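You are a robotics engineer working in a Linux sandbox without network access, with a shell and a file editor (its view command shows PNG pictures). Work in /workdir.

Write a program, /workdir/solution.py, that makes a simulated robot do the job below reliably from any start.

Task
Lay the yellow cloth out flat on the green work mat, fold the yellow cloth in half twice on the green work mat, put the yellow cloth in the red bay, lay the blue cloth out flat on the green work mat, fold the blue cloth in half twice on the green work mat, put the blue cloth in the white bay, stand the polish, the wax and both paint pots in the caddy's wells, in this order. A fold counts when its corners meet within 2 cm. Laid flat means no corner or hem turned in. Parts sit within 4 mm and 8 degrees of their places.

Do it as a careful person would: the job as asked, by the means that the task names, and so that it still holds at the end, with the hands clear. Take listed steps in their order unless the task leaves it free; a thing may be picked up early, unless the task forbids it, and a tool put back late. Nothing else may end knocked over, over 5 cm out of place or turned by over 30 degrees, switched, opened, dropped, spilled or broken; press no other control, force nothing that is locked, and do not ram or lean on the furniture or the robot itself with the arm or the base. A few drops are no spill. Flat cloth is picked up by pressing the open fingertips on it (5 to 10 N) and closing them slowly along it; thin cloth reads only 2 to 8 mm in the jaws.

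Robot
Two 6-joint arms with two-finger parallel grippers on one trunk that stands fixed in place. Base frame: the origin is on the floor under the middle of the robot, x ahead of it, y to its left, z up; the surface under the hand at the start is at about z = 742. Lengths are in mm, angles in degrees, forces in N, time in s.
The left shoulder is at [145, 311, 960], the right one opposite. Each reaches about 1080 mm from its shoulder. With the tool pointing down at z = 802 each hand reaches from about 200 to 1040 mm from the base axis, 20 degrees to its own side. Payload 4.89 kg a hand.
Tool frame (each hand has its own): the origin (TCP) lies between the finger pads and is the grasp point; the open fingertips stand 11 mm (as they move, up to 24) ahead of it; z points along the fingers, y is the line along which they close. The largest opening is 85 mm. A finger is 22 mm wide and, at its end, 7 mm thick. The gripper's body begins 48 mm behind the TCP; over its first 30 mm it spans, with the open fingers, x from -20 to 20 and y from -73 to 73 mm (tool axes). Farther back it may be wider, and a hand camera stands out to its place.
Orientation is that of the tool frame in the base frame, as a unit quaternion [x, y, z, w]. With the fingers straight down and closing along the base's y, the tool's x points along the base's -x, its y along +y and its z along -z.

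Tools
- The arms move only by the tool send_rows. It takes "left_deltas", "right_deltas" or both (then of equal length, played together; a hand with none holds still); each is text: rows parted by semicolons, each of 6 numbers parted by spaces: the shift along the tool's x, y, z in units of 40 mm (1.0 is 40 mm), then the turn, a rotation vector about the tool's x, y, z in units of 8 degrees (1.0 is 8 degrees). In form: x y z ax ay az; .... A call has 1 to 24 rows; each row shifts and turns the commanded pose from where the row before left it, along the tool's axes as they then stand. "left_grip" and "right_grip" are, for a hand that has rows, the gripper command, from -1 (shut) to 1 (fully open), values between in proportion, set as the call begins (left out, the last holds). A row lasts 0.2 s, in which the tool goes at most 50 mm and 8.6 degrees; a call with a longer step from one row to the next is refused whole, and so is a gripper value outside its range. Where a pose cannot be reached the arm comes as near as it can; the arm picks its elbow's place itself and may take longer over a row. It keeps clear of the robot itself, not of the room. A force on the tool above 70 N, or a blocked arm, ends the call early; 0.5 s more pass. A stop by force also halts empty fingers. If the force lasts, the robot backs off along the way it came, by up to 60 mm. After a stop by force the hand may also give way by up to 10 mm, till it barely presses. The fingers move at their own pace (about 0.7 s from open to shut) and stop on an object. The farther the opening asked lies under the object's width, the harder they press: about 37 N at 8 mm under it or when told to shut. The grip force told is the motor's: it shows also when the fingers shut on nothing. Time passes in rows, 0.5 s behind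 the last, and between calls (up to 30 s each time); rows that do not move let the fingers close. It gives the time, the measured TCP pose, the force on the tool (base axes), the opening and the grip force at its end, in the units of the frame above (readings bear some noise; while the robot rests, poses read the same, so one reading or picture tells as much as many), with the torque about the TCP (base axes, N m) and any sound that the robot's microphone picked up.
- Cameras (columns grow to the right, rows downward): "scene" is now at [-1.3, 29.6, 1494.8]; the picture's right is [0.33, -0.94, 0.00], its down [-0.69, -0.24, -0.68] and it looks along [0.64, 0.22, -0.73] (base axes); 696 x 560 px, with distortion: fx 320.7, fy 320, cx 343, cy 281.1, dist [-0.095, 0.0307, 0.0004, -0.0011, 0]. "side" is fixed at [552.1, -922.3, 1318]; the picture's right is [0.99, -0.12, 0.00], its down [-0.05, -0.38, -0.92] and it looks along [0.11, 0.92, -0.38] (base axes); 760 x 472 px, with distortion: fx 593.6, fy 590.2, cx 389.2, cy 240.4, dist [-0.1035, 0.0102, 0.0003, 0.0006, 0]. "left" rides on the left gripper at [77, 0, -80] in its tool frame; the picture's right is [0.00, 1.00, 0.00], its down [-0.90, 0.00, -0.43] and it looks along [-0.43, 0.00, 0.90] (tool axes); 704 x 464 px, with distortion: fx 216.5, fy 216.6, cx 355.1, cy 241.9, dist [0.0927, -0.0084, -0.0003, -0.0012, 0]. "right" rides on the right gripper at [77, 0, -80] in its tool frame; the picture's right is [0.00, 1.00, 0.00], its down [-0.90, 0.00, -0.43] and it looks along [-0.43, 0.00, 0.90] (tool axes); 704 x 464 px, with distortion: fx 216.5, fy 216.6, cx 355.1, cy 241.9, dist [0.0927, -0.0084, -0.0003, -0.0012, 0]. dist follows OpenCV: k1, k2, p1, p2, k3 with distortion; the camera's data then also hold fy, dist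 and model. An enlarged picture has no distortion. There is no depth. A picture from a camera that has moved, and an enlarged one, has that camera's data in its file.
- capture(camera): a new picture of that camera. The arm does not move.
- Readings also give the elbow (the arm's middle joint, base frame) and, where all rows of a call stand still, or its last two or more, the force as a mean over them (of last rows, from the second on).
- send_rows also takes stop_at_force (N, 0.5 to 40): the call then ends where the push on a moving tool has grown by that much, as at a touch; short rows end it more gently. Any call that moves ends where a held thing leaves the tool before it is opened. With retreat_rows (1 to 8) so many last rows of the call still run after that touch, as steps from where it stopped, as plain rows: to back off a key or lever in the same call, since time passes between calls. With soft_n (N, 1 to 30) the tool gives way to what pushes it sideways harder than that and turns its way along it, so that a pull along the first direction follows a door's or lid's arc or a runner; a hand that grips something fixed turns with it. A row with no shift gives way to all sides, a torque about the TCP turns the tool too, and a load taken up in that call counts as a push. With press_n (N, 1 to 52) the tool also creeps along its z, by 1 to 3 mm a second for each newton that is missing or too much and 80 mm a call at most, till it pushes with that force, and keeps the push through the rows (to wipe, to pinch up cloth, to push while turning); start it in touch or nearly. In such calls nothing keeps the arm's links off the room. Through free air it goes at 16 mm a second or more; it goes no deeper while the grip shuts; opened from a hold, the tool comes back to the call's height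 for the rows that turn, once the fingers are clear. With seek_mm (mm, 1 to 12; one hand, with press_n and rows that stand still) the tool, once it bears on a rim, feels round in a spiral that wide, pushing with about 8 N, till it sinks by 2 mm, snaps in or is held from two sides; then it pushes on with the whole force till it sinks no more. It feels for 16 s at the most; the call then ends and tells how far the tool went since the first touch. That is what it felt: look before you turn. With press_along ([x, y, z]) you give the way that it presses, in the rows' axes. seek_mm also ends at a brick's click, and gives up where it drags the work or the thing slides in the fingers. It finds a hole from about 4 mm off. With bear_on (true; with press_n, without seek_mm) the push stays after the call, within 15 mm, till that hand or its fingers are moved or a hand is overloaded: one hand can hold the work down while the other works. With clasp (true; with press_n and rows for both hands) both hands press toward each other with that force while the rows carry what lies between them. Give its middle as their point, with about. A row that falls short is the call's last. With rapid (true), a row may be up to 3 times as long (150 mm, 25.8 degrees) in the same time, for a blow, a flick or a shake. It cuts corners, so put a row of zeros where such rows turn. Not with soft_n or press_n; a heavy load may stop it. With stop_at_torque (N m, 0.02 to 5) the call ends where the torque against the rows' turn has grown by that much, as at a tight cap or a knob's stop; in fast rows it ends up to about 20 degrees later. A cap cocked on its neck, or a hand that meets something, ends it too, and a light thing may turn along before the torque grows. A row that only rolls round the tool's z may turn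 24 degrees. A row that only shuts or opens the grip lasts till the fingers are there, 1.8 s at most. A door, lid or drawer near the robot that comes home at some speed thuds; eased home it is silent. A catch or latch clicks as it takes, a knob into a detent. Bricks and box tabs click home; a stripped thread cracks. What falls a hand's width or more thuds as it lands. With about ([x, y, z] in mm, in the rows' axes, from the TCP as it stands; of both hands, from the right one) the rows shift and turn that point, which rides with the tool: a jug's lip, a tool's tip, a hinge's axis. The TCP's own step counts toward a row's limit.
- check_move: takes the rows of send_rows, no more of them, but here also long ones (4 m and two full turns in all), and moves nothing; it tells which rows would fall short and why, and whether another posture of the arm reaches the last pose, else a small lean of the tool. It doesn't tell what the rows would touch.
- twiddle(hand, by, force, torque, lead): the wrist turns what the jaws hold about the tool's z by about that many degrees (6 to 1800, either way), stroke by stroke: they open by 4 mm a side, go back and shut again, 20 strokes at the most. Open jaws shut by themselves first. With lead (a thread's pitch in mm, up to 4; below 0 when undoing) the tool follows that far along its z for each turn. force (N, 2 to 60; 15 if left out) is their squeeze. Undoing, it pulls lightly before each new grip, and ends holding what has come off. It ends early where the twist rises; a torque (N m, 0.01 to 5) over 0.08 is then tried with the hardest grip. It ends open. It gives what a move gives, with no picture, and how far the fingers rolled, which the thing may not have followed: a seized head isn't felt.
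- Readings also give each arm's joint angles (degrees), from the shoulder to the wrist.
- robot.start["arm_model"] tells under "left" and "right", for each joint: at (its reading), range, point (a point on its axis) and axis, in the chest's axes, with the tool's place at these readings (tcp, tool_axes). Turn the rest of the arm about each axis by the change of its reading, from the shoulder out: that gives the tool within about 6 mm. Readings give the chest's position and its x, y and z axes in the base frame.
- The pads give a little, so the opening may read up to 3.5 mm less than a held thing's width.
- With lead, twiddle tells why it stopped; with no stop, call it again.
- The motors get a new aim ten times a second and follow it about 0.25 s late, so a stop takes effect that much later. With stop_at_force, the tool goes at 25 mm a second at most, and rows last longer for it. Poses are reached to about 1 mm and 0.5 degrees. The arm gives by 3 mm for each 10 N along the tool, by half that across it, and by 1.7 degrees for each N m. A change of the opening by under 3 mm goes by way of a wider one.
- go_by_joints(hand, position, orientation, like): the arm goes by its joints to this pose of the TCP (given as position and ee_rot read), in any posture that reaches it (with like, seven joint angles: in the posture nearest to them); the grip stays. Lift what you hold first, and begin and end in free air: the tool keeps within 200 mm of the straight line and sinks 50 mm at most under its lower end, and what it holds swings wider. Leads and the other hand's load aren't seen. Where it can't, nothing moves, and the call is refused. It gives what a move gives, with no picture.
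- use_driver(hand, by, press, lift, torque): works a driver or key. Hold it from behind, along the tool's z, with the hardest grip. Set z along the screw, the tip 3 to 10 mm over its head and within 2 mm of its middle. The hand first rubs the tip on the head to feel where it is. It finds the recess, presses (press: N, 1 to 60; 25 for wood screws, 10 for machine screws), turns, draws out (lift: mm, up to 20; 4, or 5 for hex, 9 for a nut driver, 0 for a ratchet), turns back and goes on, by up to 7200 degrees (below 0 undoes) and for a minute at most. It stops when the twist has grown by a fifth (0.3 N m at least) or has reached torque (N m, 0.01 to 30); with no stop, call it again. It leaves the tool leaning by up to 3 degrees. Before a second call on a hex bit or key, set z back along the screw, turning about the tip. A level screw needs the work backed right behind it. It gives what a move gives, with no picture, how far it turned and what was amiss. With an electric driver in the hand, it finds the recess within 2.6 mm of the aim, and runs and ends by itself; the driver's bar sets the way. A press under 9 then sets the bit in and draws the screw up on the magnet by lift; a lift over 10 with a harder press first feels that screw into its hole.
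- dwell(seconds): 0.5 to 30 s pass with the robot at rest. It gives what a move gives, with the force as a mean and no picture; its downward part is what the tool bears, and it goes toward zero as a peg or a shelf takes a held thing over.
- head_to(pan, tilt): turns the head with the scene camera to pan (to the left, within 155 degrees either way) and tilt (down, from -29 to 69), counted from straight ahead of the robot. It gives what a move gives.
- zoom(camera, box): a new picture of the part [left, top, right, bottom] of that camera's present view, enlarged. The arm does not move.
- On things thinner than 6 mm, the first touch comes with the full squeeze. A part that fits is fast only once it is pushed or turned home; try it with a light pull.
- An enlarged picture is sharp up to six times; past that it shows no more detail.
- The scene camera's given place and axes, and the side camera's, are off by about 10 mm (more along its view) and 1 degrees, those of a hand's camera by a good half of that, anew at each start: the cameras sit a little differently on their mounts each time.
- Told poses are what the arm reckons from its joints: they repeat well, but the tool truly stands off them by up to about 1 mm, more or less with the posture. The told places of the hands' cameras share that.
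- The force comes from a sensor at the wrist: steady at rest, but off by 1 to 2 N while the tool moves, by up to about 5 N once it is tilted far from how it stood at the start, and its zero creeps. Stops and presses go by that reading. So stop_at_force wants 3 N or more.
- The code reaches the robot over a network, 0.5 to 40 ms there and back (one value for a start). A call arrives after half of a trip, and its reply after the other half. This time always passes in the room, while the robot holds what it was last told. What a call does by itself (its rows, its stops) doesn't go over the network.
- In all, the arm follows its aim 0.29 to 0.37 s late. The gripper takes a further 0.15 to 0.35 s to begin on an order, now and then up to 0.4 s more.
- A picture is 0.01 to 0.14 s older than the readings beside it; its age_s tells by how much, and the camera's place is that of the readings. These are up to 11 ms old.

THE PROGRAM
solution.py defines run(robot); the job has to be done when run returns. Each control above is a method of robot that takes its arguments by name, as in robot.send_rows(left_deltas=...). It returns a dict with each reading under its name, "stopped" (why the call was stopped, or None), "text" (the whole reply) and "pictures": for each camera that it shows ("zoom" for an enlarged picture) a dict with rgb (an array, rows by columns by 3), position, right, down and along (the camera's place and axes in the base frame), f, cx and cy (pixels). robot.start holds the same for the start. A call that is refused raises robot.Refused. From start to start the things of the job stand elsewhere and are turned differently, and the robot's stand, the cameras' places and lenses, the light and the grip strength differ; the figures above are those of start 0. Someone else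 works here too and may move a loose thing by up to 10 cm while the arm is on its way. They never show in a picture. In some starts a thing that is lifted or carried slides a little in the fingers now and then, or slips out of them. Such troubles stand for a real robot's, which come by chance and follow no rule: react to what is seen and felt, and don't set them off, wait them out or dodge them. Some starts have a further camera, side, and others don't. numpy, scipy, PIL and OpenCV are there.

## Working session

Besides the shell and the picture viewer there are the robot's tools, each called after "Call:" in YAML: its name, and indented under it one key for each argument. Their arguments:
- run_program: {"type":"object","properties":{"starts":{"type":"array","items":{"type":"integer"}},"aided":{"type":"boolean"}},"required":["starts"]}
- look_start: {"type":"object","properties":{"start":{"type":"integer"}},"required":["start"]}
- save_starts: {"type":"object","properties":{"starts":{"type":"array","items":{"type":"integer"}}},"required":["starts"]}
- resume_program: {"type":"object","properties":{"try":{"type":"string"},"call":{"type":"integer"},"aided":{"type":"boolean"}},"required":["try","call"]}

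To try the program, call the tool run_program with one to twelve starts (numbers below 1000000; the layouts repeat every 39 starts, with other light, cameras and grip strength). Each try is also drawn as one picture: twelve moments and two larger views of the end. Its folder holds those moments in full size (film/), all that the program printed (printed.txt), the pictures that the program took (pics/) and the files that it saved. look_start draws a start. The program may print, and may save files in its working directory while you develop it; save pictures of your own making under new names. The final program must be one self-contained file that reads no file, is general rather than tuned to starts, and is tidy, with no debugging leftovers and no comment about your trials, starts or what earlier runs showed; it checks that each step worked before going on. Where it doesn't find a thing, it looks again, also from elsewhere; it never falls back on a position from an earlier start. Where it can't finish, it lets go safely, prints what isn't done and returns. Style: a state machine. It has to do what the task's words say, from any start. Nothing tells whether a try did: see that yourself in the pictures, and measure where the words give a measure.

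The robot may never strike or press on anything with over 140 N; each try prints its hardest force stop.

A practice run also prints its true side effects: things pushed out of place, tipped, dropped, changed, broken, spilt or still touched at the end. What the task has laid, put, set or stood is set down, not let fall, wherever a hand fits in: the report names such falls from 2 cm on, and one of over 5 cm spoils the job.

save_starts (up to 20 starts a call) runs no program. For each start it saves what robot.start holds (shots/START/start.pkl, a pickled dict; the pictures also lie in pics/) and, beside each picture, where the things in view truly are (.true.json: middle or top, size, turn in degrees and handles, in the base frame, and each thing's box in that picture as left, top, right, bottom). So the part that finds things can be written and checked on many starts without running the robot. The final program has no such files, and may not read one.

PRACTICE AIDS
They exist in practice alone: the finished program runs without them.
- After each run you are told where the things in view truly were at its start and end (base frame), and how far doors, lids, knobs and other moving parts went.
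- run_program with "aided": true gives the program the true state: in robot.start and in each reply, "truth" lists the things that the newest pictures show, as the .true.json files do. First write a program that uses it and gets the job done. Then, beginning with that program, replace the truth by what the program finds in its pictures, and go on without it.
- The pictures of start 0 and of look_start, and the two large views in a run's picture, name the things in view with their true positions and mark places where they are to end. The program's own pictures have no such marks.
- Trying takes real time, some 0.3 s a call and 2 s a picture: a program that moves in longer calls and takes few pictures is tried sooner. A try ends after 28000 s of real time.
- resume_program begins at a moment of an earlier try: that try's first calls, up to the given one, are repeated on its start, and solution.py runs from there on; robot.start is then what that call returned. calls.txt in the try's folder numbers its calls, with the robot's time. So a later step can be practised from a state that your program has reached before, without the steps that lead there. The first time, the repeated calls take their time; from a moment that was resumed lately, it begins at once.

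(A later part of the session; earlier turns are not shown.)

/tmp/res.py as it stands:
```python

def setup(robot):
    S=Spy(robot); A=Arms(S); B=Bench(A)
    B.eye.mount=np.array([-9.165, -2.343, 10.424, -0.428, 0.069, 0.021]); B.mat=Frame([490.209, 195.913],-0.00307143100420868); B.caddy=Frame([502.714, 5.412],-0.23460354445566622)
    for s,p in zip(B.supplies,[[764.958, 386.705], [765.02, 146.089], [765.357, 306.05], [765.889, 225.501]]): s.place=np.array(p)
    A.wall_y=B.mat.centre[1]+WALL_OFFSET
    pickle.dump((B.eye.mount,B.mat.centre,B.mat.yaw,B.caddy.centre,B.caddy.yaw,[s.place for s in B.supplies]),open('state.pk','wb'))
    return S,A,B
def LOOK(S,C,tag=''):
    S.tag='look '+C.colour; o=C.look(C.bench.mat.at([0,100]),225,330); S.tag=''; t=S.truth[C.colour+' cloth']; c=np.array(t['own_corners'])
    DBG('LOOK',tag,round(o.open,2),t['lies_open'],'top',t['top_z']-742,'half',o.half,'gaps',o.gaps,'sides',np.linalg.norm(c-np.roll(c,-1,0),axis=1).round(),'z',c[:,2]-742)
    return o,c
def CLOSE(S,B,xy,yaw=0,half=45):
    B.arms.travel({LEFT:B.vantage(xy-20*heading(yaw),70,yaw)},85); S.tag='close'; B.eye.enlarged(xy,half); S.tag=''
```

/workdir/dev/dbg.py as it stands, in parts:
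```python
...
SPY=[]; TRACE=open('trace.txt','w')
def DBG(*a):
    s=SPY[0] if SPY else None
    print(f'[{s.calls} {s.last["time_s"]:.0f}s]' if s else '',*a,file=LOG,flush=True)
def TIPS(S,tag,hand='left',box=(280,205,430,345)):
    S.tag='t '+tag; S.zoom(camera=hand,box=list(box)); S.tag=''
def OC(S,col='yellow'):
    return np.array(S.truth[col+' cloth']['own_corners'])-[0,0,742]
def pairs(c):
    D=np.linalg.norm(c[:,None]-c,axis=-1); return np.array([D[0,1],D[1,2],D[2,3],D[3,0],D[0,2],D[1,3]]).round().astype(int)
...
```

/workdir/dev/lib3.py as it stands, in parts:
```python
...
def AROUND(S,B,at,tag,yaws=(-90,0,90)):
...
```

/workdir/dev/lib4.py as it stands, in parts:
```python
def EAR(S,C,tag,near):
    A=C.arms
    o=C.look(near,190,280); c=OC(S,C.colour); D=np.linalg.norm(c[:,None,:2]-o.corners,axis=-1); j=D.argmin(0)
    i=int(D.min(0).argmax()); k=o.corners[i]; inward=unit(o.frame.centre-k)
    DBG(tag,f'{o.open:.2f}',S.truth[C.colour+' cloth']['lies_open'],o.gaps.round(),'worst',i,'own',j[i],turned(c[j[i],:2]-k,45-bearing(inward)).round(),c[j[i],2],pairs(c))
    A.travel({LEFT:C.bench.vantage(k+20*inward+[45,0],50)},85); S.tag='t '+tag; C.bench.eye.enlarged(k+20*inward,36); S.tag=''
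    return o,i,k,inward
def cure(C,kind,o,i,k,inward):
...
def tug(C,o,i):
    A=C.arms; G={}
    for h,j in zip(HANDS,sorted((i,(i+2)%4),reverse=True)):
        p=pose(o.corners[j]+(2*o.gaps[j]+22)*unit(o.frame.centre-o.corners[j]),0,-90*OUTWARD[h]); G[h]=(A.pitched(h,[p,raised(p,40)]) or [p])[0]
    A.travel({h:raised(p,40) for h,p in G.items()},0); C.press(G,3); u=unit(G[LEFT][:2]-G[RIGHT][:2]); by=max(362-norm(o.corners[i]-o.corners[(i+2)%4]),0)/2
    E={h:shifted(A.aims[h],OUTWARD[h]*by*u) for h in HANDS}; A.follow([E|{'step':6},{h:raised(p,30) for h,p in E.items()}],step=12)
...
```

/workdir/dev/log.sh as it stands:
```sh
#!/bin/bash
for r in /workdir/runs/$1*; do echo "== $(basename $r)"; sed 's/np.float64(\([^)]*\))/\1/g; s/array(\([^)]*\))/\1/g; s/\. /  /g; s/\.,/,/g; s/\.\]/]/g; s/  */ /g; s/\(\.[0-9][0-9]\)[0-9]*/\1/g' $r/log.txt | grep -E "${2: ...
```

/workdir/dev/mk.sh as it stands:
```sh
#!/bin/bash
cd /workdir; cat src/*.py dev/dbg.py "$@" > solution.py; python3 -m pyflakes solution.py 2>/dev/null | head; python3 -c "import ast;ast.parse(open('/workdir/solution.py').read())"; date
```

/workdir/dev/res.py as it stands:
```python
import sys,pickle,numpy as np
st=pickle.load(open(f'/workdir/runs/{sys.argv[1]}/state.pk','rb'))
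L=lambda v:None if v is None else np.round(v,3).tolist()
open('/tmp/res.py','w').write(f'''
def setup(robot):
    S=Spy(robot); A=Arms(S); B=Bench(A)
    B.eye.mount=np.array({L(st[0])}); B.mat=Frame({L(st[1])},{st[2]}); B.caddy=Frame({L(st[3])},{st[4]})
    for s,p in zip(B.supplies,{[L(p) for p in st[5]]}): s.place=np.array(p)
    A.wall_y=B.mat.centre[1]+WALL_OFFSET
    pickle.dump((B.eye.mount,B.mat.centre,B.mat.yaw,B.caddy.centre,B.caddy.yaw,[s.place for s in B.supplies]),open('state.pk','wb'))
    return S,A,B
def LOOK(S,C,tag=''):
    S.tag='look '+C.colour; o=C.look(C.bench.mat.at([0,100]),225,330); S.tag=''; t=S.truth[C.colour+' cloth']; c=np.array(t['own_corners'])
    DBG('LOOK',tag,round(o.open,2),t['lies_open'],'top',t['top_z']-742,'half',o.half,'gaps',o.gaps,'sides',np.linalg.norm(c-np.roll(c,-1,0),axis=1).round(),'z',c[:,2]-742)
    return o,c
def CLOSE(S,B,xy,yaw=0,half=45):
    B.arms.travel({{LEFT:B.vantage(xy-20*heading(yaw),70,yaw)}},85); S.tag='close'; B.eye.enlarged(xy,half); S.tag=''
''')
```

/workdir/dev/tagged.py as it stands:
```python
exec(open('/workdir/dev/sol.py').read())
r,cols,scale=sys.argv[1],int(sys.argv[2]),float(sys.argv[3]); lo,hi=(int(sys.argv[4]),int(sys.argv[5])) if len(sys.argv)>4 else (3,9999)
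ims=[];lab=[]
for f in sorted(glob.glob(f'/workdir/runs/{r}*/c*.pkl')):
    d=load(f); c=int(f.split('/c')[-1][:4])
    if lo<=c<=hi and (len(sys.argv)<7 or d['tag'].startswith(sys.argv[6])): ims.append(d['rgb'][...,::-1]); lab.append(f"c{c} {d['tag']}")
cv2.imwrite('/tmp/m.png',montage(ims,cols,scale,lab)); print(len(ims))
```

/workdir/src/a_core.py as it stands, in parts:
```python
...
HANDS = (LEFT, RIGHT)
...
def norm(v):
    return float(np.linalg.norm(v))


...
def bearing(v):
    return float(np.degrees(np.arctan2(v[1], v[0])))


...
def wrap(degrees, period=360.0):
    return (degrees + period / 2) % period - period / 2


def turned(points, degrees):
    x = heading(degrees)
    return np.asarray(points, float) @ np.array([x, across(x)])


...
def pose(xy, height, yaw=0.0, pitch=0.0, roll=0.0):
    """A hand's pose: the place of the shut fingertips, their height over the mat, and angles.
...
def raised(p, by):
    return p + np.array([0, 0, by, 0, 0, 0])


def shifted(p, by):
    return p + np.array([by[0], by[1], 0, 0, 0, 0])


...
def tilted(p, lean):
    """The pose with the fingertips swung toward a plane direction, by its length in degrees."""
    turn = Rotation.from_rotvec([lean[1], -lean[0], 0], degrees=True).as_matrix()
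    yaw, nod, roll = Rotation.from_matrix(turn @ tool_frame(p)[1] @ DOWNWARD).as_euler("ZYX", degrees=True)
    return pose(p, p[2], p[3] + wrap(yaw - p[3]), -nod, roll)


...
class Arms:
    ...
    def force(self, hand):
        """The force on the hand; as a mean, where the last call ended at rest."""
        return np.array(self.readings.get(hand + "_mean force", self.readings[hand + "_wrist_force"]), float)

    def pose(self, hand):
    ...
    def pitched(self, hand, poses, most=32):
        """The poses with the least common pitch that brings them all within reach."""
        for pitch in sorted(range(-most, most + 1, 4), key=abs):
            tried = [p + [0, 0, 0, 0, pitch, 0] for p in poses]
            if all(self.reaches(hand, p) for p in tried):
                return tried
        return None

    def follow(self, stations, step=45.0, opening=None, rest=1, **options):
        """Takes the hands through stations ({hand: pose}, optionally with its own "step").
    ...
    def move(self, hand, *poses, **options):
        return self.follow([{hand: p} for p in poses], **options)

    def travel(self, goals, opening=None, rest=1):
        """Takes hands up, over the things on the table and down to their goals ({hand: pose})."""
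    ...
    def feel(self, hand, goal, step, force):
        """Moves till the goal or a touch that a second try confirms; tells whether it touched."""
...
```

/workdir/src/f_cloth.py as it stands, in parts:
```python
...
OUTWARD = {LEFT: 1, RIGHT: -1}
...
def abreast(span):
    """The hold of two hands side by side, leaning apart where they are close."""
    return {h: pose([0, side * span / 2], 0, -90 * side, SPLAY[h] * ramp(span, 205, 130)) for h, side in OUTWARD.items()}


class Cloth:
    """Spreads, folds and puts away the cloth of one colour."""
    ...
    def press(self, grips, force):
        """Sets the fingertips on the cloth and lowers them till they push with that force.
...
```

View /tmp/m.png

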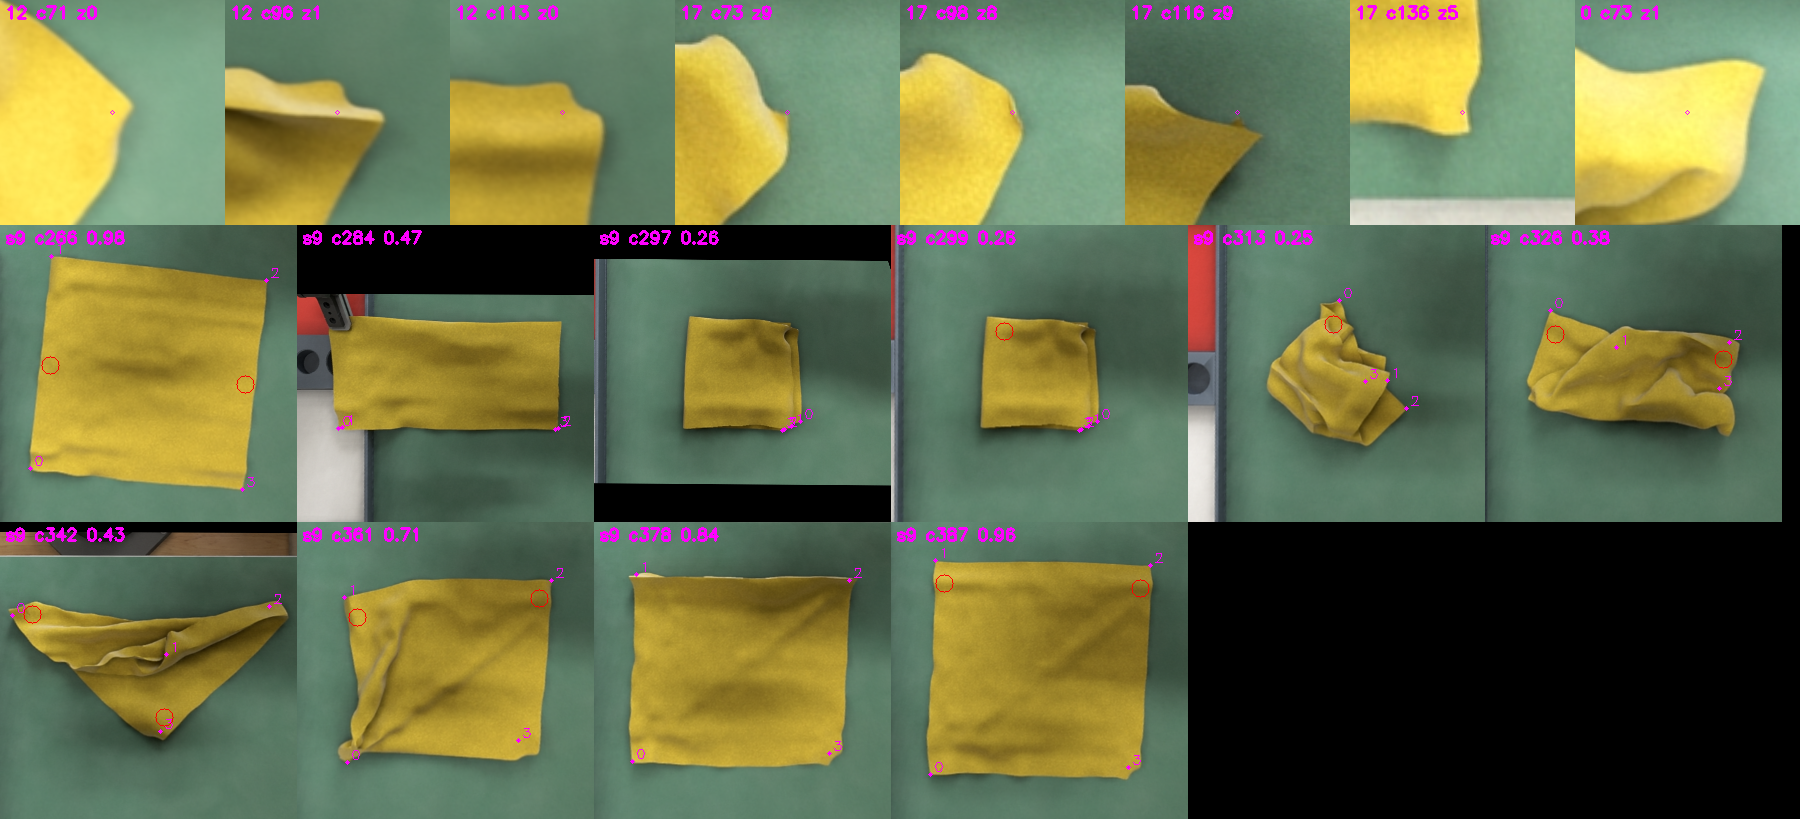

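```bash
cd /workdir && cat >> dev/lib4.py <<'EOF'
def cure2(C,kind,o,i,k,inward):
    A=C.arms; S=SPY[0]; gap=o.gaps[i]; hand,helper=HANDS if i>1 else HANDS[::-1]
    if kind not in('hook','hinge','wipe'): return cure(C,kind,o,i,k,inward)
    def K(tag):
        TIPS(S,tag,hand,(285,225,425,325)); c=OC(S); c=c[np.linalg.norm(c[:,:2]-k,axis=1).argmin()]
        DBG('  ',tag,'tip',turned(c[:2]-k,-bearing(inward)).round(),c[2],'f',((A.pose(hand)[:2]-k)@inward).round(),A.pose(hand)[2].round(1),A.force(hand).round(1)); return c
    yaw=wrap(bearing(inward)+90+60*OUTWARD[hand],180)-60*OUTWARD[hand]
    P=lambda d,h:pose(k+d*inward,h,yaw)
    p=shifted(abreast(240)[helper]*[0,0,1,1,1,1],k+230*inward); p=(A.pitched(helper,[p,raised(p,40)]) or [p])[0]
    A.travel({helper:raised(p,40),hand:P(30,40)},0); C.press({helper:p},6)
    if kind=='hook':
        C.press({hand:P(2*gap+14,0)},2.5); z=A.pose(hand)[2]+.7
        A.move(hand,P(2*gap+14,z),P(gap-4,z),step=3); K('hooked')
        A.move(hand,P(gap-4,10),step=2); K('lifted')
        A.move(hand,P(gap-4,25),P(gap+25,35),step=3); K('back')
    if kind=='hinge':
        T=lambda d,h:tilted(P(d,h),28*inward)
        A.move(hand,T(gap+8,12),step=10); A.feel(hand,T(gap+8,-2),1.5,3); z=A.aims[hand][2]; K('on')
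        for d in (-20,0,-20,0): A.move(hand,T(gap+8+d,z),step=5); d and K('pull')
        A.move(hand,T(gap+8,25),step=5)
    A.follow([{h:raised(A.aims[h],30) for h in HANDS}],step=10)
EOF
cat > dev/e39.py <<'EOF'
def run(robot):
    S,A,B=setup(robot); C=Cloth(B,'yellow'); e=EAR(S,C,'start',np.array(S.truth['yellow cloth']['centre'][:2]))
    AROUND(S,B,e[2]+15*e[3],'around',(-90,-150,150))
    for kind in ('hook','hinge','pinch0','pinch45','pinch90','hook'):
        try: cure2(C,kind,*e)
        except Setback as x: DBG('SET',x)
        e=EAR(S,C,kind,e[0].frame.centre)
        if e[0].open<.98: tug(C,*e[:2]); e=EAR(S,C,' tug',e[0].frame.centre)
        if pairs(OC(S))[4:].min()>347: break
EOF
python3 dev/res.py 064_start17; dev/mk.sh /tmp/res.py dev/lib3.py dev/lib4.py dev/e39.py
```

```text
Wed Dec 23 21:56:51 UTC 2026
```

Call:
resume_program:
  try: "064_start17"
  call: 174
  aided: true

```text
start 17: the program crashed; ended at 359 s after 16 calls; force stops 1, the hardest at 70 N; side effects: pk polish is still touched; picture: runs/069_start17/film.png
truly, at the start (base frame, mm): yellow cloth middle [423.0, 618.0, 758.0], its own corners [[337.0, 656.0, 748.0], [392.0, 611.0, 741.0], [471.0, 531.0, 741.0], [515.0, 673.0, 743.0]], 26% lying open; green work mat top [490.0, 195.0, 742.0], turned -90.0 degrees; red bay top [389.0, 3.0, 746.0], turned -90.0 degrees; blue cloth middle [627.0, 607.0, 753.0], its own corners [[532.0, 633.0, 741.0], [596.0, 566.0, 741.0], [747.0, 543.0, 741.0], [613.0, 703.0, 743.0]], 36% lying open; white bay top [617.0, 3.0, 746.0], turned -90.0 degrees; polish bottle middle [559.0, 427.0, 786.0], turned 147.0 degrees; wax tin middle [624.0, 151.0, 760.0], turned -155.0 degrees; paint pot middle [632.0, 358.0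, 762.0], turned -170.0 degrees; paint pot middle [477.0, 299.0, 762.0], turned -109.0 degrees; polishing caddy middle [503.0, 3.0, 752.0], turned -90.0 degrees
truly, at the end (base frame, mm): yellow cloth middle [532.0, 268.0, 743.0], its own corners [[652.0, 136.0, 743.0], [653.0, 366.0, 750.0], [411.0, 401.0, 743.0], [402.0, 152.0, 743.0]], 97% lying open; green work mat top [490.0, 195.0, 742.0], turned -90.0 degrees; red bay top [389.0, 3.0, 746.0], turned -90.0 degrees; blue cloth middle [627.0, 605.0, 752.0], its own corners [[526.0, 620.0, 741.0], [596.0, 566.0, 741.0], [747.0, 543.0, 741.0], [613.0, 703.0, 743.0]], 36% lying open; white bay top [617.0, 3.0, 746.0], turned -90.0 degrees; polish bottle middle [774.0, 389.0, 784.0], turned 148.0 degrees; wax tin middle [765.0, 144.0, 758.0], turned -155.0 degrees; paint pot middle [766.0, 306.0, 760.0], turned -170.0 degrees; paint pot middle [766.0, 226.0, 760.0], turned -109.0 degrees; instruction sheet middle [385.0, -250.0, 750.0], its own corners [[273.0, -187.0, 750.0], [288.0, -335.0, 750.0], [497.0, -313.0, 750.0], [482.0, -165.0, 750.0]], 100% lying open; parts scale tare button middle [579.0, -405.0, 769.0], slid to -0.0 (shut 0.0, open 2.0); polishing caddy middle [503.0, 3.0, 752.0], turned -90.0 degrees; parts scale middle [665.0, -350.0, 759.0], turned -90.0 degrees; art brush middle [650.0, -492.0, 755.0], turned -1.0 degrees; art brush middle [665.0, -520.0, 755.0], turned 2.0 degrees
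truly, parts that move: parts scale tare button slides from 0 (shut) to 2 (open) mm: -0 at the start, -0 to -0 on the way, -0 at the end
Traceback (most recent call last):
  File "solution.py", line 1586, in run
    AROUND(S,B,e[2]+15*e[3],'around',(-90,-150,150))
    ~~~~~~^^^^^^^^^^^^^^^^^^^^^^^^^^^^^^^^^^^^^^^^^^
  File "solution.py", line 1524, in AROUND
    A.travel({LEFT:q,RIGHT:B.aside()},85); S.tag='t '+tag
    ~~~~~~~~^^^^^^^^^^^^^^^^^^^^^^^^^^^^^
  File "solution.py", line 217, in travel
    self.follow([{h: aloft(h, self.aims[h]) for h in goals},
    ~~~~~~~~~~~^^^^^^^^^^^^^^^^^^^^^^^^^^^^^^^^^^^^^^^^^^^^^
  File "solution.py", line 204, in follow
    raise (Slipped if "left the tool" in why else Setback)(why)
<run_path>.Setback: stopped in row 18 (left hand): the force on the tool passed its limit at 70 N (the readings are from after the stop); the commanded pose is now the measured one
```

```bash
cd /workdir; dev/log.sh 069 . 200; rm runs/069_start17/c*_left.pkl; python3 dev/tagged.py 069_start17 6 0.42 0 999 "t "
```

```text
== 069_start17
[3 335s] start 1.03 0.97 [ 5 4 12 3] worst 2 own 1 [12 21] 8.0 [230 245 249 251 358 330]
[12 348s] SHORT left [ 703.2 404.1 25 -150 33 0 ] [ 5.2 -1 16.1 -2.6 -2.7 4.2]
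[15 355s] SHORT left [705.3 371 115 27.3 31.9 1.7] [ 0 -0.7 -17.1 -1.6 -2.9 3.9]
[16 359s] TEXT ['stopped in row 18 (left hand): the force on the tool passed its limit at 70 N (the readings are from after the stop); the commanded pose is now the measured one']
4
```

View /tmp/m.png

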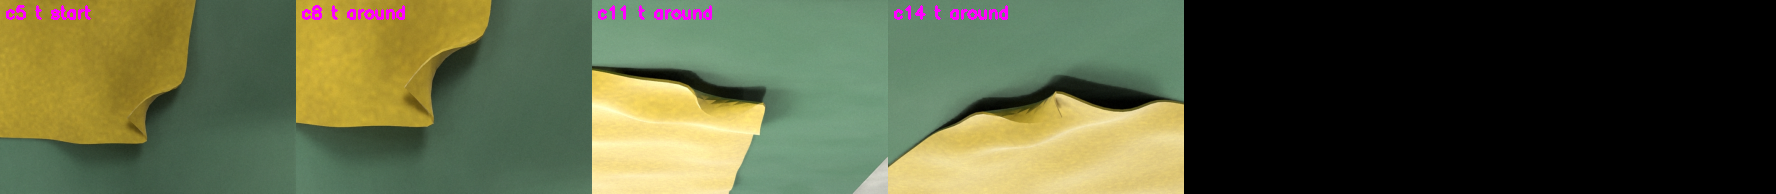

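```bash
cd /workdir && sed -i '/AROUND/d' dev/e39.py; dev/mk.sh /tmp/res.py dev/lib3.py dev/lib4.py dev/e39.py
```

```text
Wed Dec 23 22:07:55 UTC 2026
```

Call:
resume_program:
  try: "064_start17"
  call: 174
  aided: true

```text
start 17: the program ran to its end; ended at 542 s after 126 calls; force stops 0; side effects: none; picture: runs/070_start17/film.png
truly, at the start (base frame, mm): yellow cloth middle [423.0, 618.0, 758.0], its own corners [[337.0, 656.0, 748.0], [392.0, 611.0, 741.0], [471.0, 531.0, 741.0], [515.0, 673.0, 743.0]], 26% lying open; green work mat top [490.0, 195.0, 742.0], turned -90.0 degrees; red bay top [389.0, 3.0, 746.0], turned -90.0 degrees; blue cloth middle [627.0, 607.0, 753.0], its own corners [[532.0, 633.0, 741.0], [596.0, 566.0, 741.0], [747.0, 543.0, 741.0], [613.0, 703.0, 743.0]], 36% lying open; white bay top [617.0, 3.0, 746.0], turned -90.0 degrees; polish bottle middle [559.0, 427.0, 786.0], turned 147.0 degrees; wax tin middle [624.0, 151.0, 760.0], turned -155.0 degrees; paint pot middle [632.0, 358.0, 762.0], turned -170.0 degrees; paint pot middle [477.0, 299.0, 762.0], turned -109.0 degrees; polishing caddy middle [503.0, 3.0, 752.0], turned -90.0 degrees
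truly, at the end (base frame, mm): yellow cloth middle [558.0, 285.0, 743.0], its own corners [[669.0, 147.0, 743.0], [688.0, 389.0, 743.0], [445.0, 425.0, 743.0], [422.0, 175.0, 743.0]], 99% lying open; green work mat top [490.0, 195.0, 742.0], turned -90.0 degrees; red bay top [389.0, 3.0, 746.0], turned -90.0 degrees; blue cloth middle [627.0, 605.0, 752.0], its own corners [[526.0, 620.0, 741.0], [596.0, 566.0, 741.0], [747.0, 543.0, 741.0], [613.0, 703.0, 743.0]], 36% lying open; white bay top [617.0, 3.0, 746.0], turned -90.0 degrees; polish bottle middle [765.0, 386.0, 784.0], turned 147.0 degrees; wax tin middle [765.0, 144.0, 758.0], turned -155.0 degrees; paint pot middle [766.0, 306.0, 760.0], turned -170.0 degrees; paint pot middle [766.0, 226.0, 760.0], turned -109.0 degrees; instruction sheet middle [385.0, -250.0, 750.0], its own corners [[273.0, -187.0, 750.0], [288.0, -335.0, 750.0], [497.0, -313.0, 750.0], [482.0, -165.0, 750.0]], 100% lying open; parts scale tare button middle [579.0, -405.0, 769.0], slid to -0.0 (shut 0.0, open 2.0); polishing caddy middle [503.0, 3.0, 752.0], turned -90.0 degrees; parts scale middle [665.0, -350.0, 759.0], turned -90.0 degrees; art brush middle [650.0, -492.0, 755.0], turned -1.0 degrees; art brush middle [665.0, -520.0, 755.0], turned 2.0 degrees
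truly, parts that move: parts scale tare button slides from 0 (shut) to 2 (open) mm: -0 at the start, -0 to -0 on the way, -0 at the end
```

```bash
cd /workdir; dev/log.sh 070 . 200; python3 dev/tagged.py 070_start17 6 0.42 0 999 "t "
```

```text
== 070_start17
[3 335s] start 1.02 0.97 [ 5 4 12 3] worst 2 own 1 [13 21] 8.0 [230 245 249 251 358 330]
[19 362s] hooked tip [-2 -2] 4.0 f 9.0 1.3 [-1.2 -0.1 0.8]
[21 364s] lifted tip [3 1] 10.0 f 9.0 10.4 [-0.6 0.9 0.1]
[23 368s] back tip [7 3] 12.0 f 38.0 35.2 [0.3 0.6 0.6]
[26 373s] hook 1.04 0.98 [5 4 8 3] worst 2 own 1 [ 8 12] 12.0 [244 253 249 250 358 346]
[39 395s] on tip [13 2] 0.0 f 15.0 1.7 [-0.1 0.7 0.9]
[41 396s] pull tip [13 2] 11.0 f -4.0 2.0 [-0.6 0 -0.6]
[44 400s] pull tip [17 3] 12.0 f -4.0 2.0 [-0.4 -0.4 -0.6]
[49 409s] hinge 1.03 0.98 [5 4 7 3] worst 2 own 1 [ 9 11] 13.0 [241 251 249 250 358 342]
[60 427s] shut ('l', 488, 0, 1.2, 7.94, -6, 1.2)
[68 439s] shut ('l', 488, 0, 1.1, 9.61, 7, 1.9)
[73 446s] pinch0 1.00 0.95 [5 4 0 3] worst 2 own 1 [-2 4] 11.0 [233 242 253 249 353 338]
[82 467s] shut ('l', 488, 0, 1.3, 7.95, 6, 2.5)
[87 475s] pinch45 1.02 0.97 [5 4 0 3] worst 2 own 1 [0 9] 13.0 [240 242 252 248 355 338]
[96 494s] shut ('l', 493, 0, 1.1, 6.19, 4, 2.5)
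[101 501s] pinch90 1.02 0.98 [ 5 4 13 3] worst 2 own 1 [14 13] 11.0 [241 242 251 247 357 336]
[117 528s] hooked tip [13 -2] 0.0 f 9.0 2.3 [-0.6 0.3 0.6]
[119 530s] lifted tip [12 -0] 1.0 f 10.0 10.0 [ 0.1 0.3 -0.2]
[121 535s] back tip [12 -0] 1.0 f 38.0 35.1 [0.1 0.4 0 ]
[124 540s] hook 1.03 0.99 [ 4 4 17 3] worst 2 own 1 [12 12] 1.0 [243 246 251 249 357 341]
17
```

View /tmp/m.png

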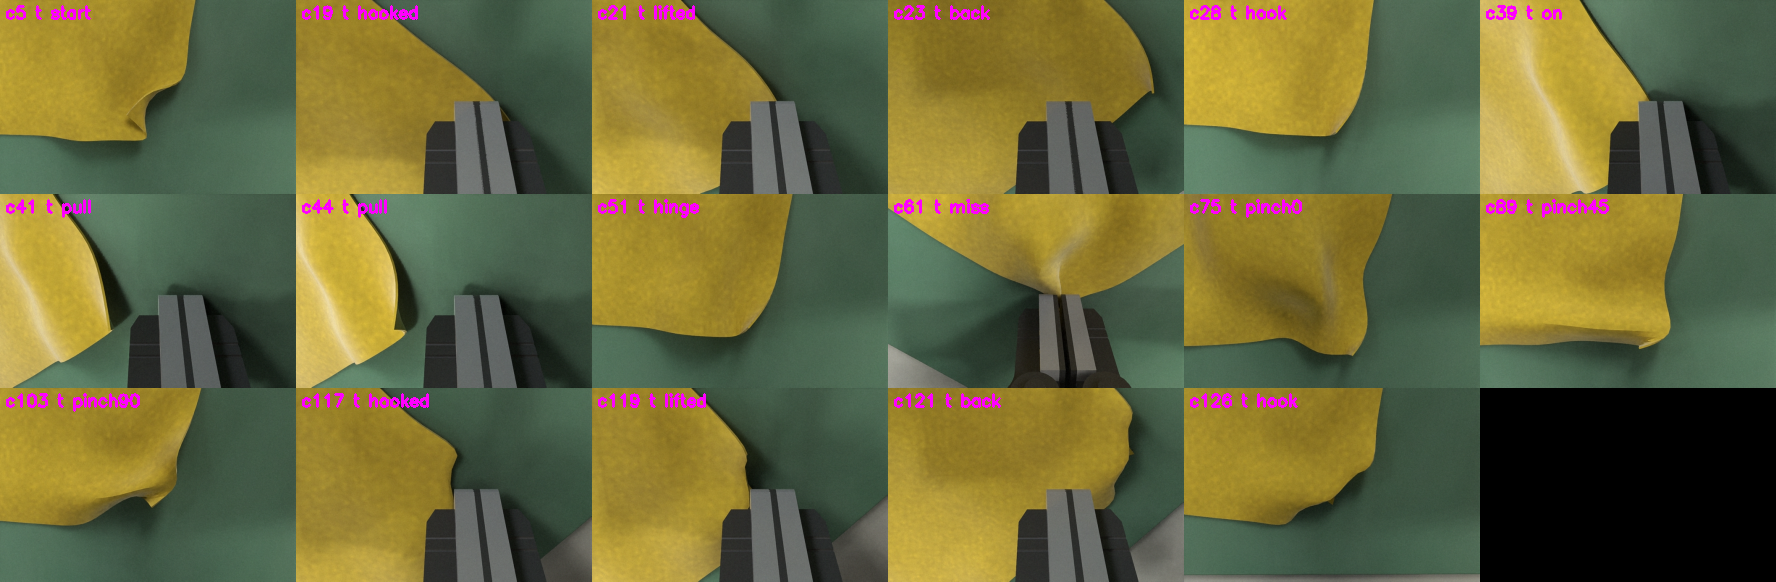

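```bash
cd /workdir; ls; ls src dev; wc -l src/*.py; cat src/a_core.py
```

```text
dev
pics
runs
shots
solution.py
src
start0
dev:
corners.py
cstat.py
dbg.py
e1.py
e10.py
e11.py
e12.py
e13.py
e14.py
e15.py
e16.py
e17.py
e18.py
e19.py
e2.py
e20.py
e21.py
e22.py
e23.py
e24.py
e25.py
e26.py
e27.py
e28.py
e29.py
e3.py
e30.py
e31.py
e32.py
e33.py
e34.py
e35.py
e36.py
e37.py
e38.py
e39.py
e4.py
e5.py
e6.py
e7.py
e8.py
e9.py
ear.py
ed.py
kin.py
last.sh
ld.py
lib0.py
lib1.py
lib2.py
lib3.py
lib4.py
log.sh
looks.py
main.py
mk.sh
mock.py
montage.py
own.py
pick.py
res.py
seq.py
sol.py
squares.py
story.py
tab.py
tab2.py
tagged.py
tail.sh
vis.py

src:
a_core.py
b_survey.py
c_things.py
d_outline.py
e_bench.py
f_cloth.py
g_job.py
  335 src/a_core.py
  111 src/b_survey.py
  101 src/c_things.py
  101 src/d_outline.py
  240 src/e_bench.py
  387 src/f_cloth.py
  146 src/g_job.py
 1421 total
import itertools
from collections import namedtuple

import cv2
import numpy as np
from scipy.ndimage import gaussian_filter1d, maximum_filter1d
from scipy.optimize import least_squares
from scipy.spatial.transform import Rotation

LEFT, RIGHT = "left", "right"
HANDS = (LEFT, RIGHT)
MAT_Z = 742.0
MAT_HALF = np.array([227.0, 309.0])
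WALL_OFFSET = 545.0             # from the mat's middle to the wall on its left
WORK_FAR = 198.0                # the cloths need the mat up to so far behind its middle
TIP = 24.0                      # the shut fingertips' lead over the TCP
CLEAR = 115.0                   # fingertips so high pass over all that stands on the table
SQUARE = np.array([[-1.0, -1.0], [1.0, -1.0], [1.0, 1.0], [-1.0, 1.0]])


# ---------------------------------------------------------------- geometry

def norm(v):
    return float(np.linalg.norm(v))


def unit(v):
    return np.asarray(v, float) / max(norm(v), 1e-9)


def bearing(v):
    return float(np.degrees(np.arctan2(v[1], v[0])))


def heading(degrees):
    return np.array([np.cos(np.radians(degrees)), np.sin(np.radians(degrees))])


def across(v):
    """The plane vector turned by a quarter turn to the left."""
    return np.array([-v[1], v[0]])


def wrap(degrees, period=360.0):
    return (degrees + period / 2) % period - period / 2


def turned(points, degrees):
    x = heading(degrees)
    return np.asarray(points, float) @ np.array([x, across(x)])


def gap_to_segment(points, a, b):
    points = np.asarray(points, float)
    share = np.clip((points - a) @ (b - a) / max(norm(b - a) ** 2, 1e-9), 0, 1)
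    return np.linalg.norm(points - a - share[..., None] * (b - a), axis=-1)


def at_height(points, height):
    """Plane points as points in space, so high over the mat."""
    points = np.asarray(points, float)
    z = np.broadcast_to(MAT_Z + height, points.shape[:-1])
    return np.concatenate([points, z[..., None]], axis=-1)


def pose(xy, height, yaw=0.0, pitch=0.0, roll=0.0):
    """A hand's pose: the place of the shut fingertips, their height over the mat, and angles.

    At yaw 0 the fingers close along y and the camera is on the robot's side. Pitch swings the
    fingertips forward about the closing line, roll swings them to the left along it.
    """
    return np.array([xy[0], xy[1], height, yaw, pitch, roll], float)


def raised(p, by):
    return p + np.array([0, 0, by, 0, 0, 0])


def shifted(p, by):
    return p + np.array([by[0], by[1], 0, 0, 0, 0])


RIGHT_REST = pose([400, -400], 200, 60)
DOWNWARD = np.diag([-1.0, 1.0, -1.0])
HAND_BALLS = np.array([[0, 0, 8, 25], [0, 0, -30, 48], [0, 0, -70, 62], [0, 0, -130, 48], [0, 0, -185, 50],
                       [0, 0, -242, 65], [77, 0, -80, 35]], float)      # in the tool's axes, with radius


def tool_frame(p):
    """The TCP and the tool's axes for a pose."""
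    axes = Rotation.from_euler("ZYX", [p[3], -p[4], p[5]], degrees=True).as_matrix() @ DOWNWARD
    return at_height(p[:2], p[2]) - TIP * axes[:, 2], axes


def tilted(p, lean):
    """The pose with the fingertips swung toward a plane direction, by its length in degrees."""
    turn = Rotation.from_rotvec([lean[1], -lean[0], 0], degrees=True).as_matrix()
    yaw, nod, roll = Rotation.from_matrix(turn @ tool_frame(p)[1] @ DOWNWARD).as_euler("ZYX", degrees=True)
    return pose(p, p[2], p[3] + wrap(yaw - p[3]), -nod, roll)


def arm_shape(hand, p):
    """The arm's azimuth, its stretch from shoulder to wrist, and the wrist housing's place."""
    side = 1 if hand == LEFT else -1
    shoulder = np.array([60.0, 420.0 * side, 960.0])
    tcp, axes = tool_frame(p)
    wrist = tcp - 242 * axes[:, 2] - shoulder
    azimuth = bearing(wrist) + side * np.degrees(np.arcsin(134 / max(norm(wrist[:2]), 134)))
    lateral = np.append(heading(azimuth + 90), 0)
    housing = wrist + 134 * side * lateral - 100 * unit(np.cross(axes[:, 2], lateral))
    return azimuth, norm(housing), shoulder + housing


def hand_gap(poses):
    """The room between the two hands, each taken as a chain of balls."""
    chains = []
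    for hand, p in poses.items():
        tcp, axes = tool_frame(p)
        chains.append(np.vstack([tcp + HAND_BALLS[:, :3] @ axes.T, arm_shape(hand, p)[2]]))
    radii = np.append(HAND_BALLS[:, 3], 65)
    return (np.linalg.norm(chains[0][:, None] - chains[1], axis=-1) - radii[:, None] - radii).min()


# ---------------------------------------------------------------- the arms

class Setback(Exception):
    """A step did not come off; the job goes on from a fresh look."""


class Slipped(Setback):
    """What a hand held has left it."""


class Arms:
    """Moves the hands through poses and keeps the newest readings."""

    def __init__(self, robot):
        self.robot = robot
        self.readings = dict(robot.start)
        self.aims = {hand: self.pose(hand) for hand in HANDS}
        self.wall_y = np.inf

    def width(self, hand):
        return self.readings[hand + "_width"]

    def force(self, hand):
        """The force on the hand; as a mean, where the last call ended at rest."""
        return np.array(self.readings.get(hand + "_mean force", self.readings[hand + "_wrist_force"]), float)

    def pose(self, hand):
        axes = Rotation.from_quat(self.readings[hand + "_ee_rot"]).as_matrix()
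        tips = np.array(self.readings[hand + "_position"]) + TIP * axes[:, 2]
        yaw, nod, roll = Rotation.from_matrix(axes @ DOWNWARD).as_euler("ZYX", degrees=True)
        p = pose(tips, tips[2] - MAT_Z, yaw, -nod, roll)
        azimuth = arm_shape(hand, p)[0]
        p[3] = azimuth + wrap(yaw - azimuth)
        return p

    def reaches(self, hand, p):
        """Whether the arm gets to the pose, with wrist, fingers and camera clear of the wall."""
        azimuth, stretch, housing = arm_shape(hand, p)
        tcp, axes = tool_frame(p)
        outermost = max(housing[1] + 75, (tcp + axes @ [90, 0, -90])[1] + 40,
                        (tcp - 242 * axes[:, 2])[1] + 70, tcp[1] + 80)
        untwisted = np.cross(axes[:, 2], np.append(heading(azimuth - 90), 0))
        twist = p[3] - azimuth + wrap(bearing(untwisted @ axes) - p[3] + azimuth)
        return 150 < stretch < 805 and abs(twist) < 170 and outermost < self.wall_y

    def leaned(self, hand, p):
        """The pose, with the tool leaning as far from or toward the arm's base as reach needs."""
        radial = np.r_[0, 0, 0, 0, heading(arm_shape(hand, p)[0] - p[3])]
        for lean in sorted(range(-44, 45, 4), key=abs):
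            if self.reaches(hand, p + lean * radial):
                return p + lean * radial
        return None

    def pitched(self, hand, poses, most=32):
        """The poses with the least common pitch that brings them all within reach."""
        for pitch in sorted(range(-most, most + 1, 4), key=abs):
            tried = [p + [0, 0, 0, 0, pitch, 0] for p in poses]
            if all(self.reaches(hand, p) for p in tried):
                return tried
        return None

    def follow(self, stations, step=45.0, opening=None, rest=1, **options):
        """Takes the hands through stations ({hand: pose}, optionally with its own "step").

        Returns why the robot stopped early, if that was asked for; other stops are setbacks.
        """
        hands = [h for h in HANDS if any(h in station for station in stations)]
        tracks = {h: [self.aims[h]] for h in hands}
        for station in stations:
            ends = {h: (tracks[h][-1], station.get(h, tracks[h][-1])) for h in hands}
            count = max(max(norm(b[:3] - a[:3]) / station.get("step", step),
                            np.abs(b[3:] - a[3:]).sum() / 8.4) for a, b in ends.values())
            for h, (a, b) in ends.items():
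                tracks[h].extend(np.linspace(a, b, int(np.ceil(count)) + 1)[1:])
        tracks = {h: track + [track[-1]] * rest for h, track in tracks.items()}
        for first in range(0, len(tracks[hands[0]]) - 1, 24):
            why = self._send({h: track[first:first + 25] for h, track in tracks.items()}, opening, options)
            if why and "as was asked" in why:
                return why
            if why:
                raise (Slipped if "left the tool" in why else Setback)(why)
        return None

    def move(self, hand, *poses, **options):
        return self.follow([{hand: p} for p in poses], **options)

    def travel(self, goals, opening=None, rest=1):
        """Takes hands up, over the things on the table and down to their goals ({hand: pose})."""
        def aloft(hand, p):
            high = raised(p, max(CLEAR - p[2], 0))
            leaned = self.leaned(hand, high)
            return high if leaned is None else leaned

        self.follow([{h: aloft(h, self.aims[h]) for h in goals},
                     {h: aloft(h, p) for h, p in goals.items()}, goals], opening=opening, rest=rest)

    def stay(self, hands, rows=1, opening=None, **options):
        """Holds still, while the fingers move or the tool presses."""
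        return self.follow([{h: self.aims[h] for h in hands}], opening=opening, rest=rows, **options)

    def feel(self, hand, goal, step, force):
        """Moves till the goal or a touch that a second try confirms; tells whether it touched."""
        touch = None
        while self.move(hand, goal, step=step, stop_at_force=force):
            if touch is not None and norm(self.pose(hand)[:3] - goal[:3]) > norm(touch - goal[:3]) - 1.5:
                return True
            touch = self.pose(hand)[:3]
        return False

    @staticmethod
    def _deltas(tracks):
        texts = {}
        for hand, track in tracks.items():
            frames = [tool_frame(p) for p in track]
            rows = [np.r_[axes.T @ (to - tcp) / 40,
                          Rotation.from_matrix(axes.T @ to_axes).as_rotvec(degrees=True) / 8]
                    for (tcp, axes), (to, to_axes) in zip(frames, frames[1:])]
            texts[hand + "_deltas"] = "; ".join(" ".join(f"{v:.4f}" for v in row) for row in rows)
        return texts

    def _send(self, tracks, opening, options):
        call = {**self._deltas(tracks), **options}
        if opening is not None:
            call.update({hand + "_grip": float(np.clip(opening / 42.5 - 1, -1, 1)) for hand in tracks})
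        reply = self.robot.send_rows(**call)
        self.readings = reply
        self.aims.update({hand: track[-1] for hand, track in tracks.items()})
        short = max(norm(self.pose(hand)[:3] - self.aims[hand][:3]) for hand in tracks)
        for hand in HANDS:
            reached = self.pose(hand)
            if hand in tracks and not reply["stopped"] and norm(reached - self.aims[hand]) > 6: DBG('   SHORT', hand, self.aims[hand], reached - self.aims[hand])
            if reply["stopped"] or hand in tracks and norm(reached - self.aims[hand]) > 4:
                self.aims[hand] = reached
        return reply["stopped"] or ("an arm fell short of its aim" if short > 20 else None)


# ---------------------------------------------------------------- pictures

class View:
    """A picture with its camera; mount corrects the told place and axes (mm, degrees)."""

    def __init__(self, picture, mount=np.zeros(6)):
        self.picture = picture
        told = np.column_stack([picture["right"], picture["down"], picture["along"]])
        self.place = np.asarray(picture["position"]) + told @ mount[:3]
        self.axes = told @ Rotation.from_rotvec(mount[3:], degrees=True).as_matrix()
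        self.focal = np.array([picture["f"], picture.get("fy", picture["f"])])
        self.centre = np.array([picture["cx"], picture["cy"]])
        self.dist = np.asarray(picture.get("dist", np.zeros(5)), float)
        self.rgb = np.ascontiguousarray(picture["rgb"])
        self.size = np.array(self.rgb.shape[1::-1])

    def _distort(self, ideal):
        k1, k2, p1, p2, k3 = self.dist
        x, y = ideal[..., 0], ideal[..., 1]
        r2 = np.minimum(x * x + y * y, 5.0)
        gain = 1 + r2 * (k1 + r2 * (k2 + r2 * k3))
        return np.stack([x * gain + 2 * p1 * x * y + p2 * (r2 + 2 * x * x),
                         y * gain + 2 * p2 * x * y + p1 * (r2 + 2 * y * y)], axis=-1)

    def pixels(self, points):
        local = (np.asarray(points, float) - self.place) @ self.axes
        ideal = np.clip(local[..., :2] / np.maximum(local[..., 2:], 1e-3), -20, 20)
        return self._distort(ideal) * self.focal + self.centre

    def ground(self, pixels, height=0.0):
        """Where the pixels' rays meet the level so high over the mat."""
        seen = (np.asarray(pixels, float) - self.centre) / self.focal
        ideal = seen.copy()
        for _ in range(12 if self.dist.any() else 0):
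            ideal += 0.8 * (seen - self._distort(ideal))
        rays = ideal @ self.axes[:, :2].T + self.axes[:, 2]
        drop = np.minimum(rays[..., 2:], -1e-3)
        return self.place[:2] + rays[..., :2] * (MAT_Z + height - self.place[2]) / drop

    def shows(self, points):
        """Which of the points lie within the picture."""
        uv = self.pixels(points)
        return ((uv > 2) & (uv < self.size - 3)).all(axis=-1)

    def sample(self, points, image=None, outside=0):
        """The picture's values (or those of an image like it) at a 2-D array of points."""
        uv = self.pixels(points).astype(np.float32)
        return cv2.remap(self.rgb if image is None else image, uv[..., 0], uv[..., 1],
                         cv2.INTER_LINEAR, borderValue=outside)


class Eye:
    """The left hand's camera."""

    def __init__(self, arms):
        self.arms = arms
        self.mount = np.zeros(6)
        self.lens = arms.robot.capture(camera=LEFT)["pictures"][LEFT]
        tcp, axes = tool_frame(arms.pose(LEFT))
        self.seat = {name: axes.T @ self.lens[name] for name in ("right", "down", "along")}
        self.offset = axes.T @ (self.lens["position"] - tcp)

    def whole(self):
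        return View(self.arms.robot.capture(camera=LEFT)["pictures"][LEFT], self.mount)

    def enlarged(self, centre, half, height=0.0):
        """An enlarged picture of the level square round the centre."""
        tcp, axes = tool_frame(self.arms.pose(LEFT))
        camera = {**self.lens, **{name: axes @ v for name, v in self.seat.items()},
                  "position": tcp + axes @ self.offset}
        view = View(camera, self.mount)
        pixels = view.pixels(at_height(centre + half * SQUARE, height))
        low = np.clip(pixels.min(axis=0), 0, view.size - 40)
        high = np.clip(pixels.max(axis=0), low + 40, view.size)
        reply = self.arms.robot.zoom(camera=LEFT, box=[int(v) for v in (*low, *high)])
        return View(reply["pictures"]["zoom"], self.mount)
```

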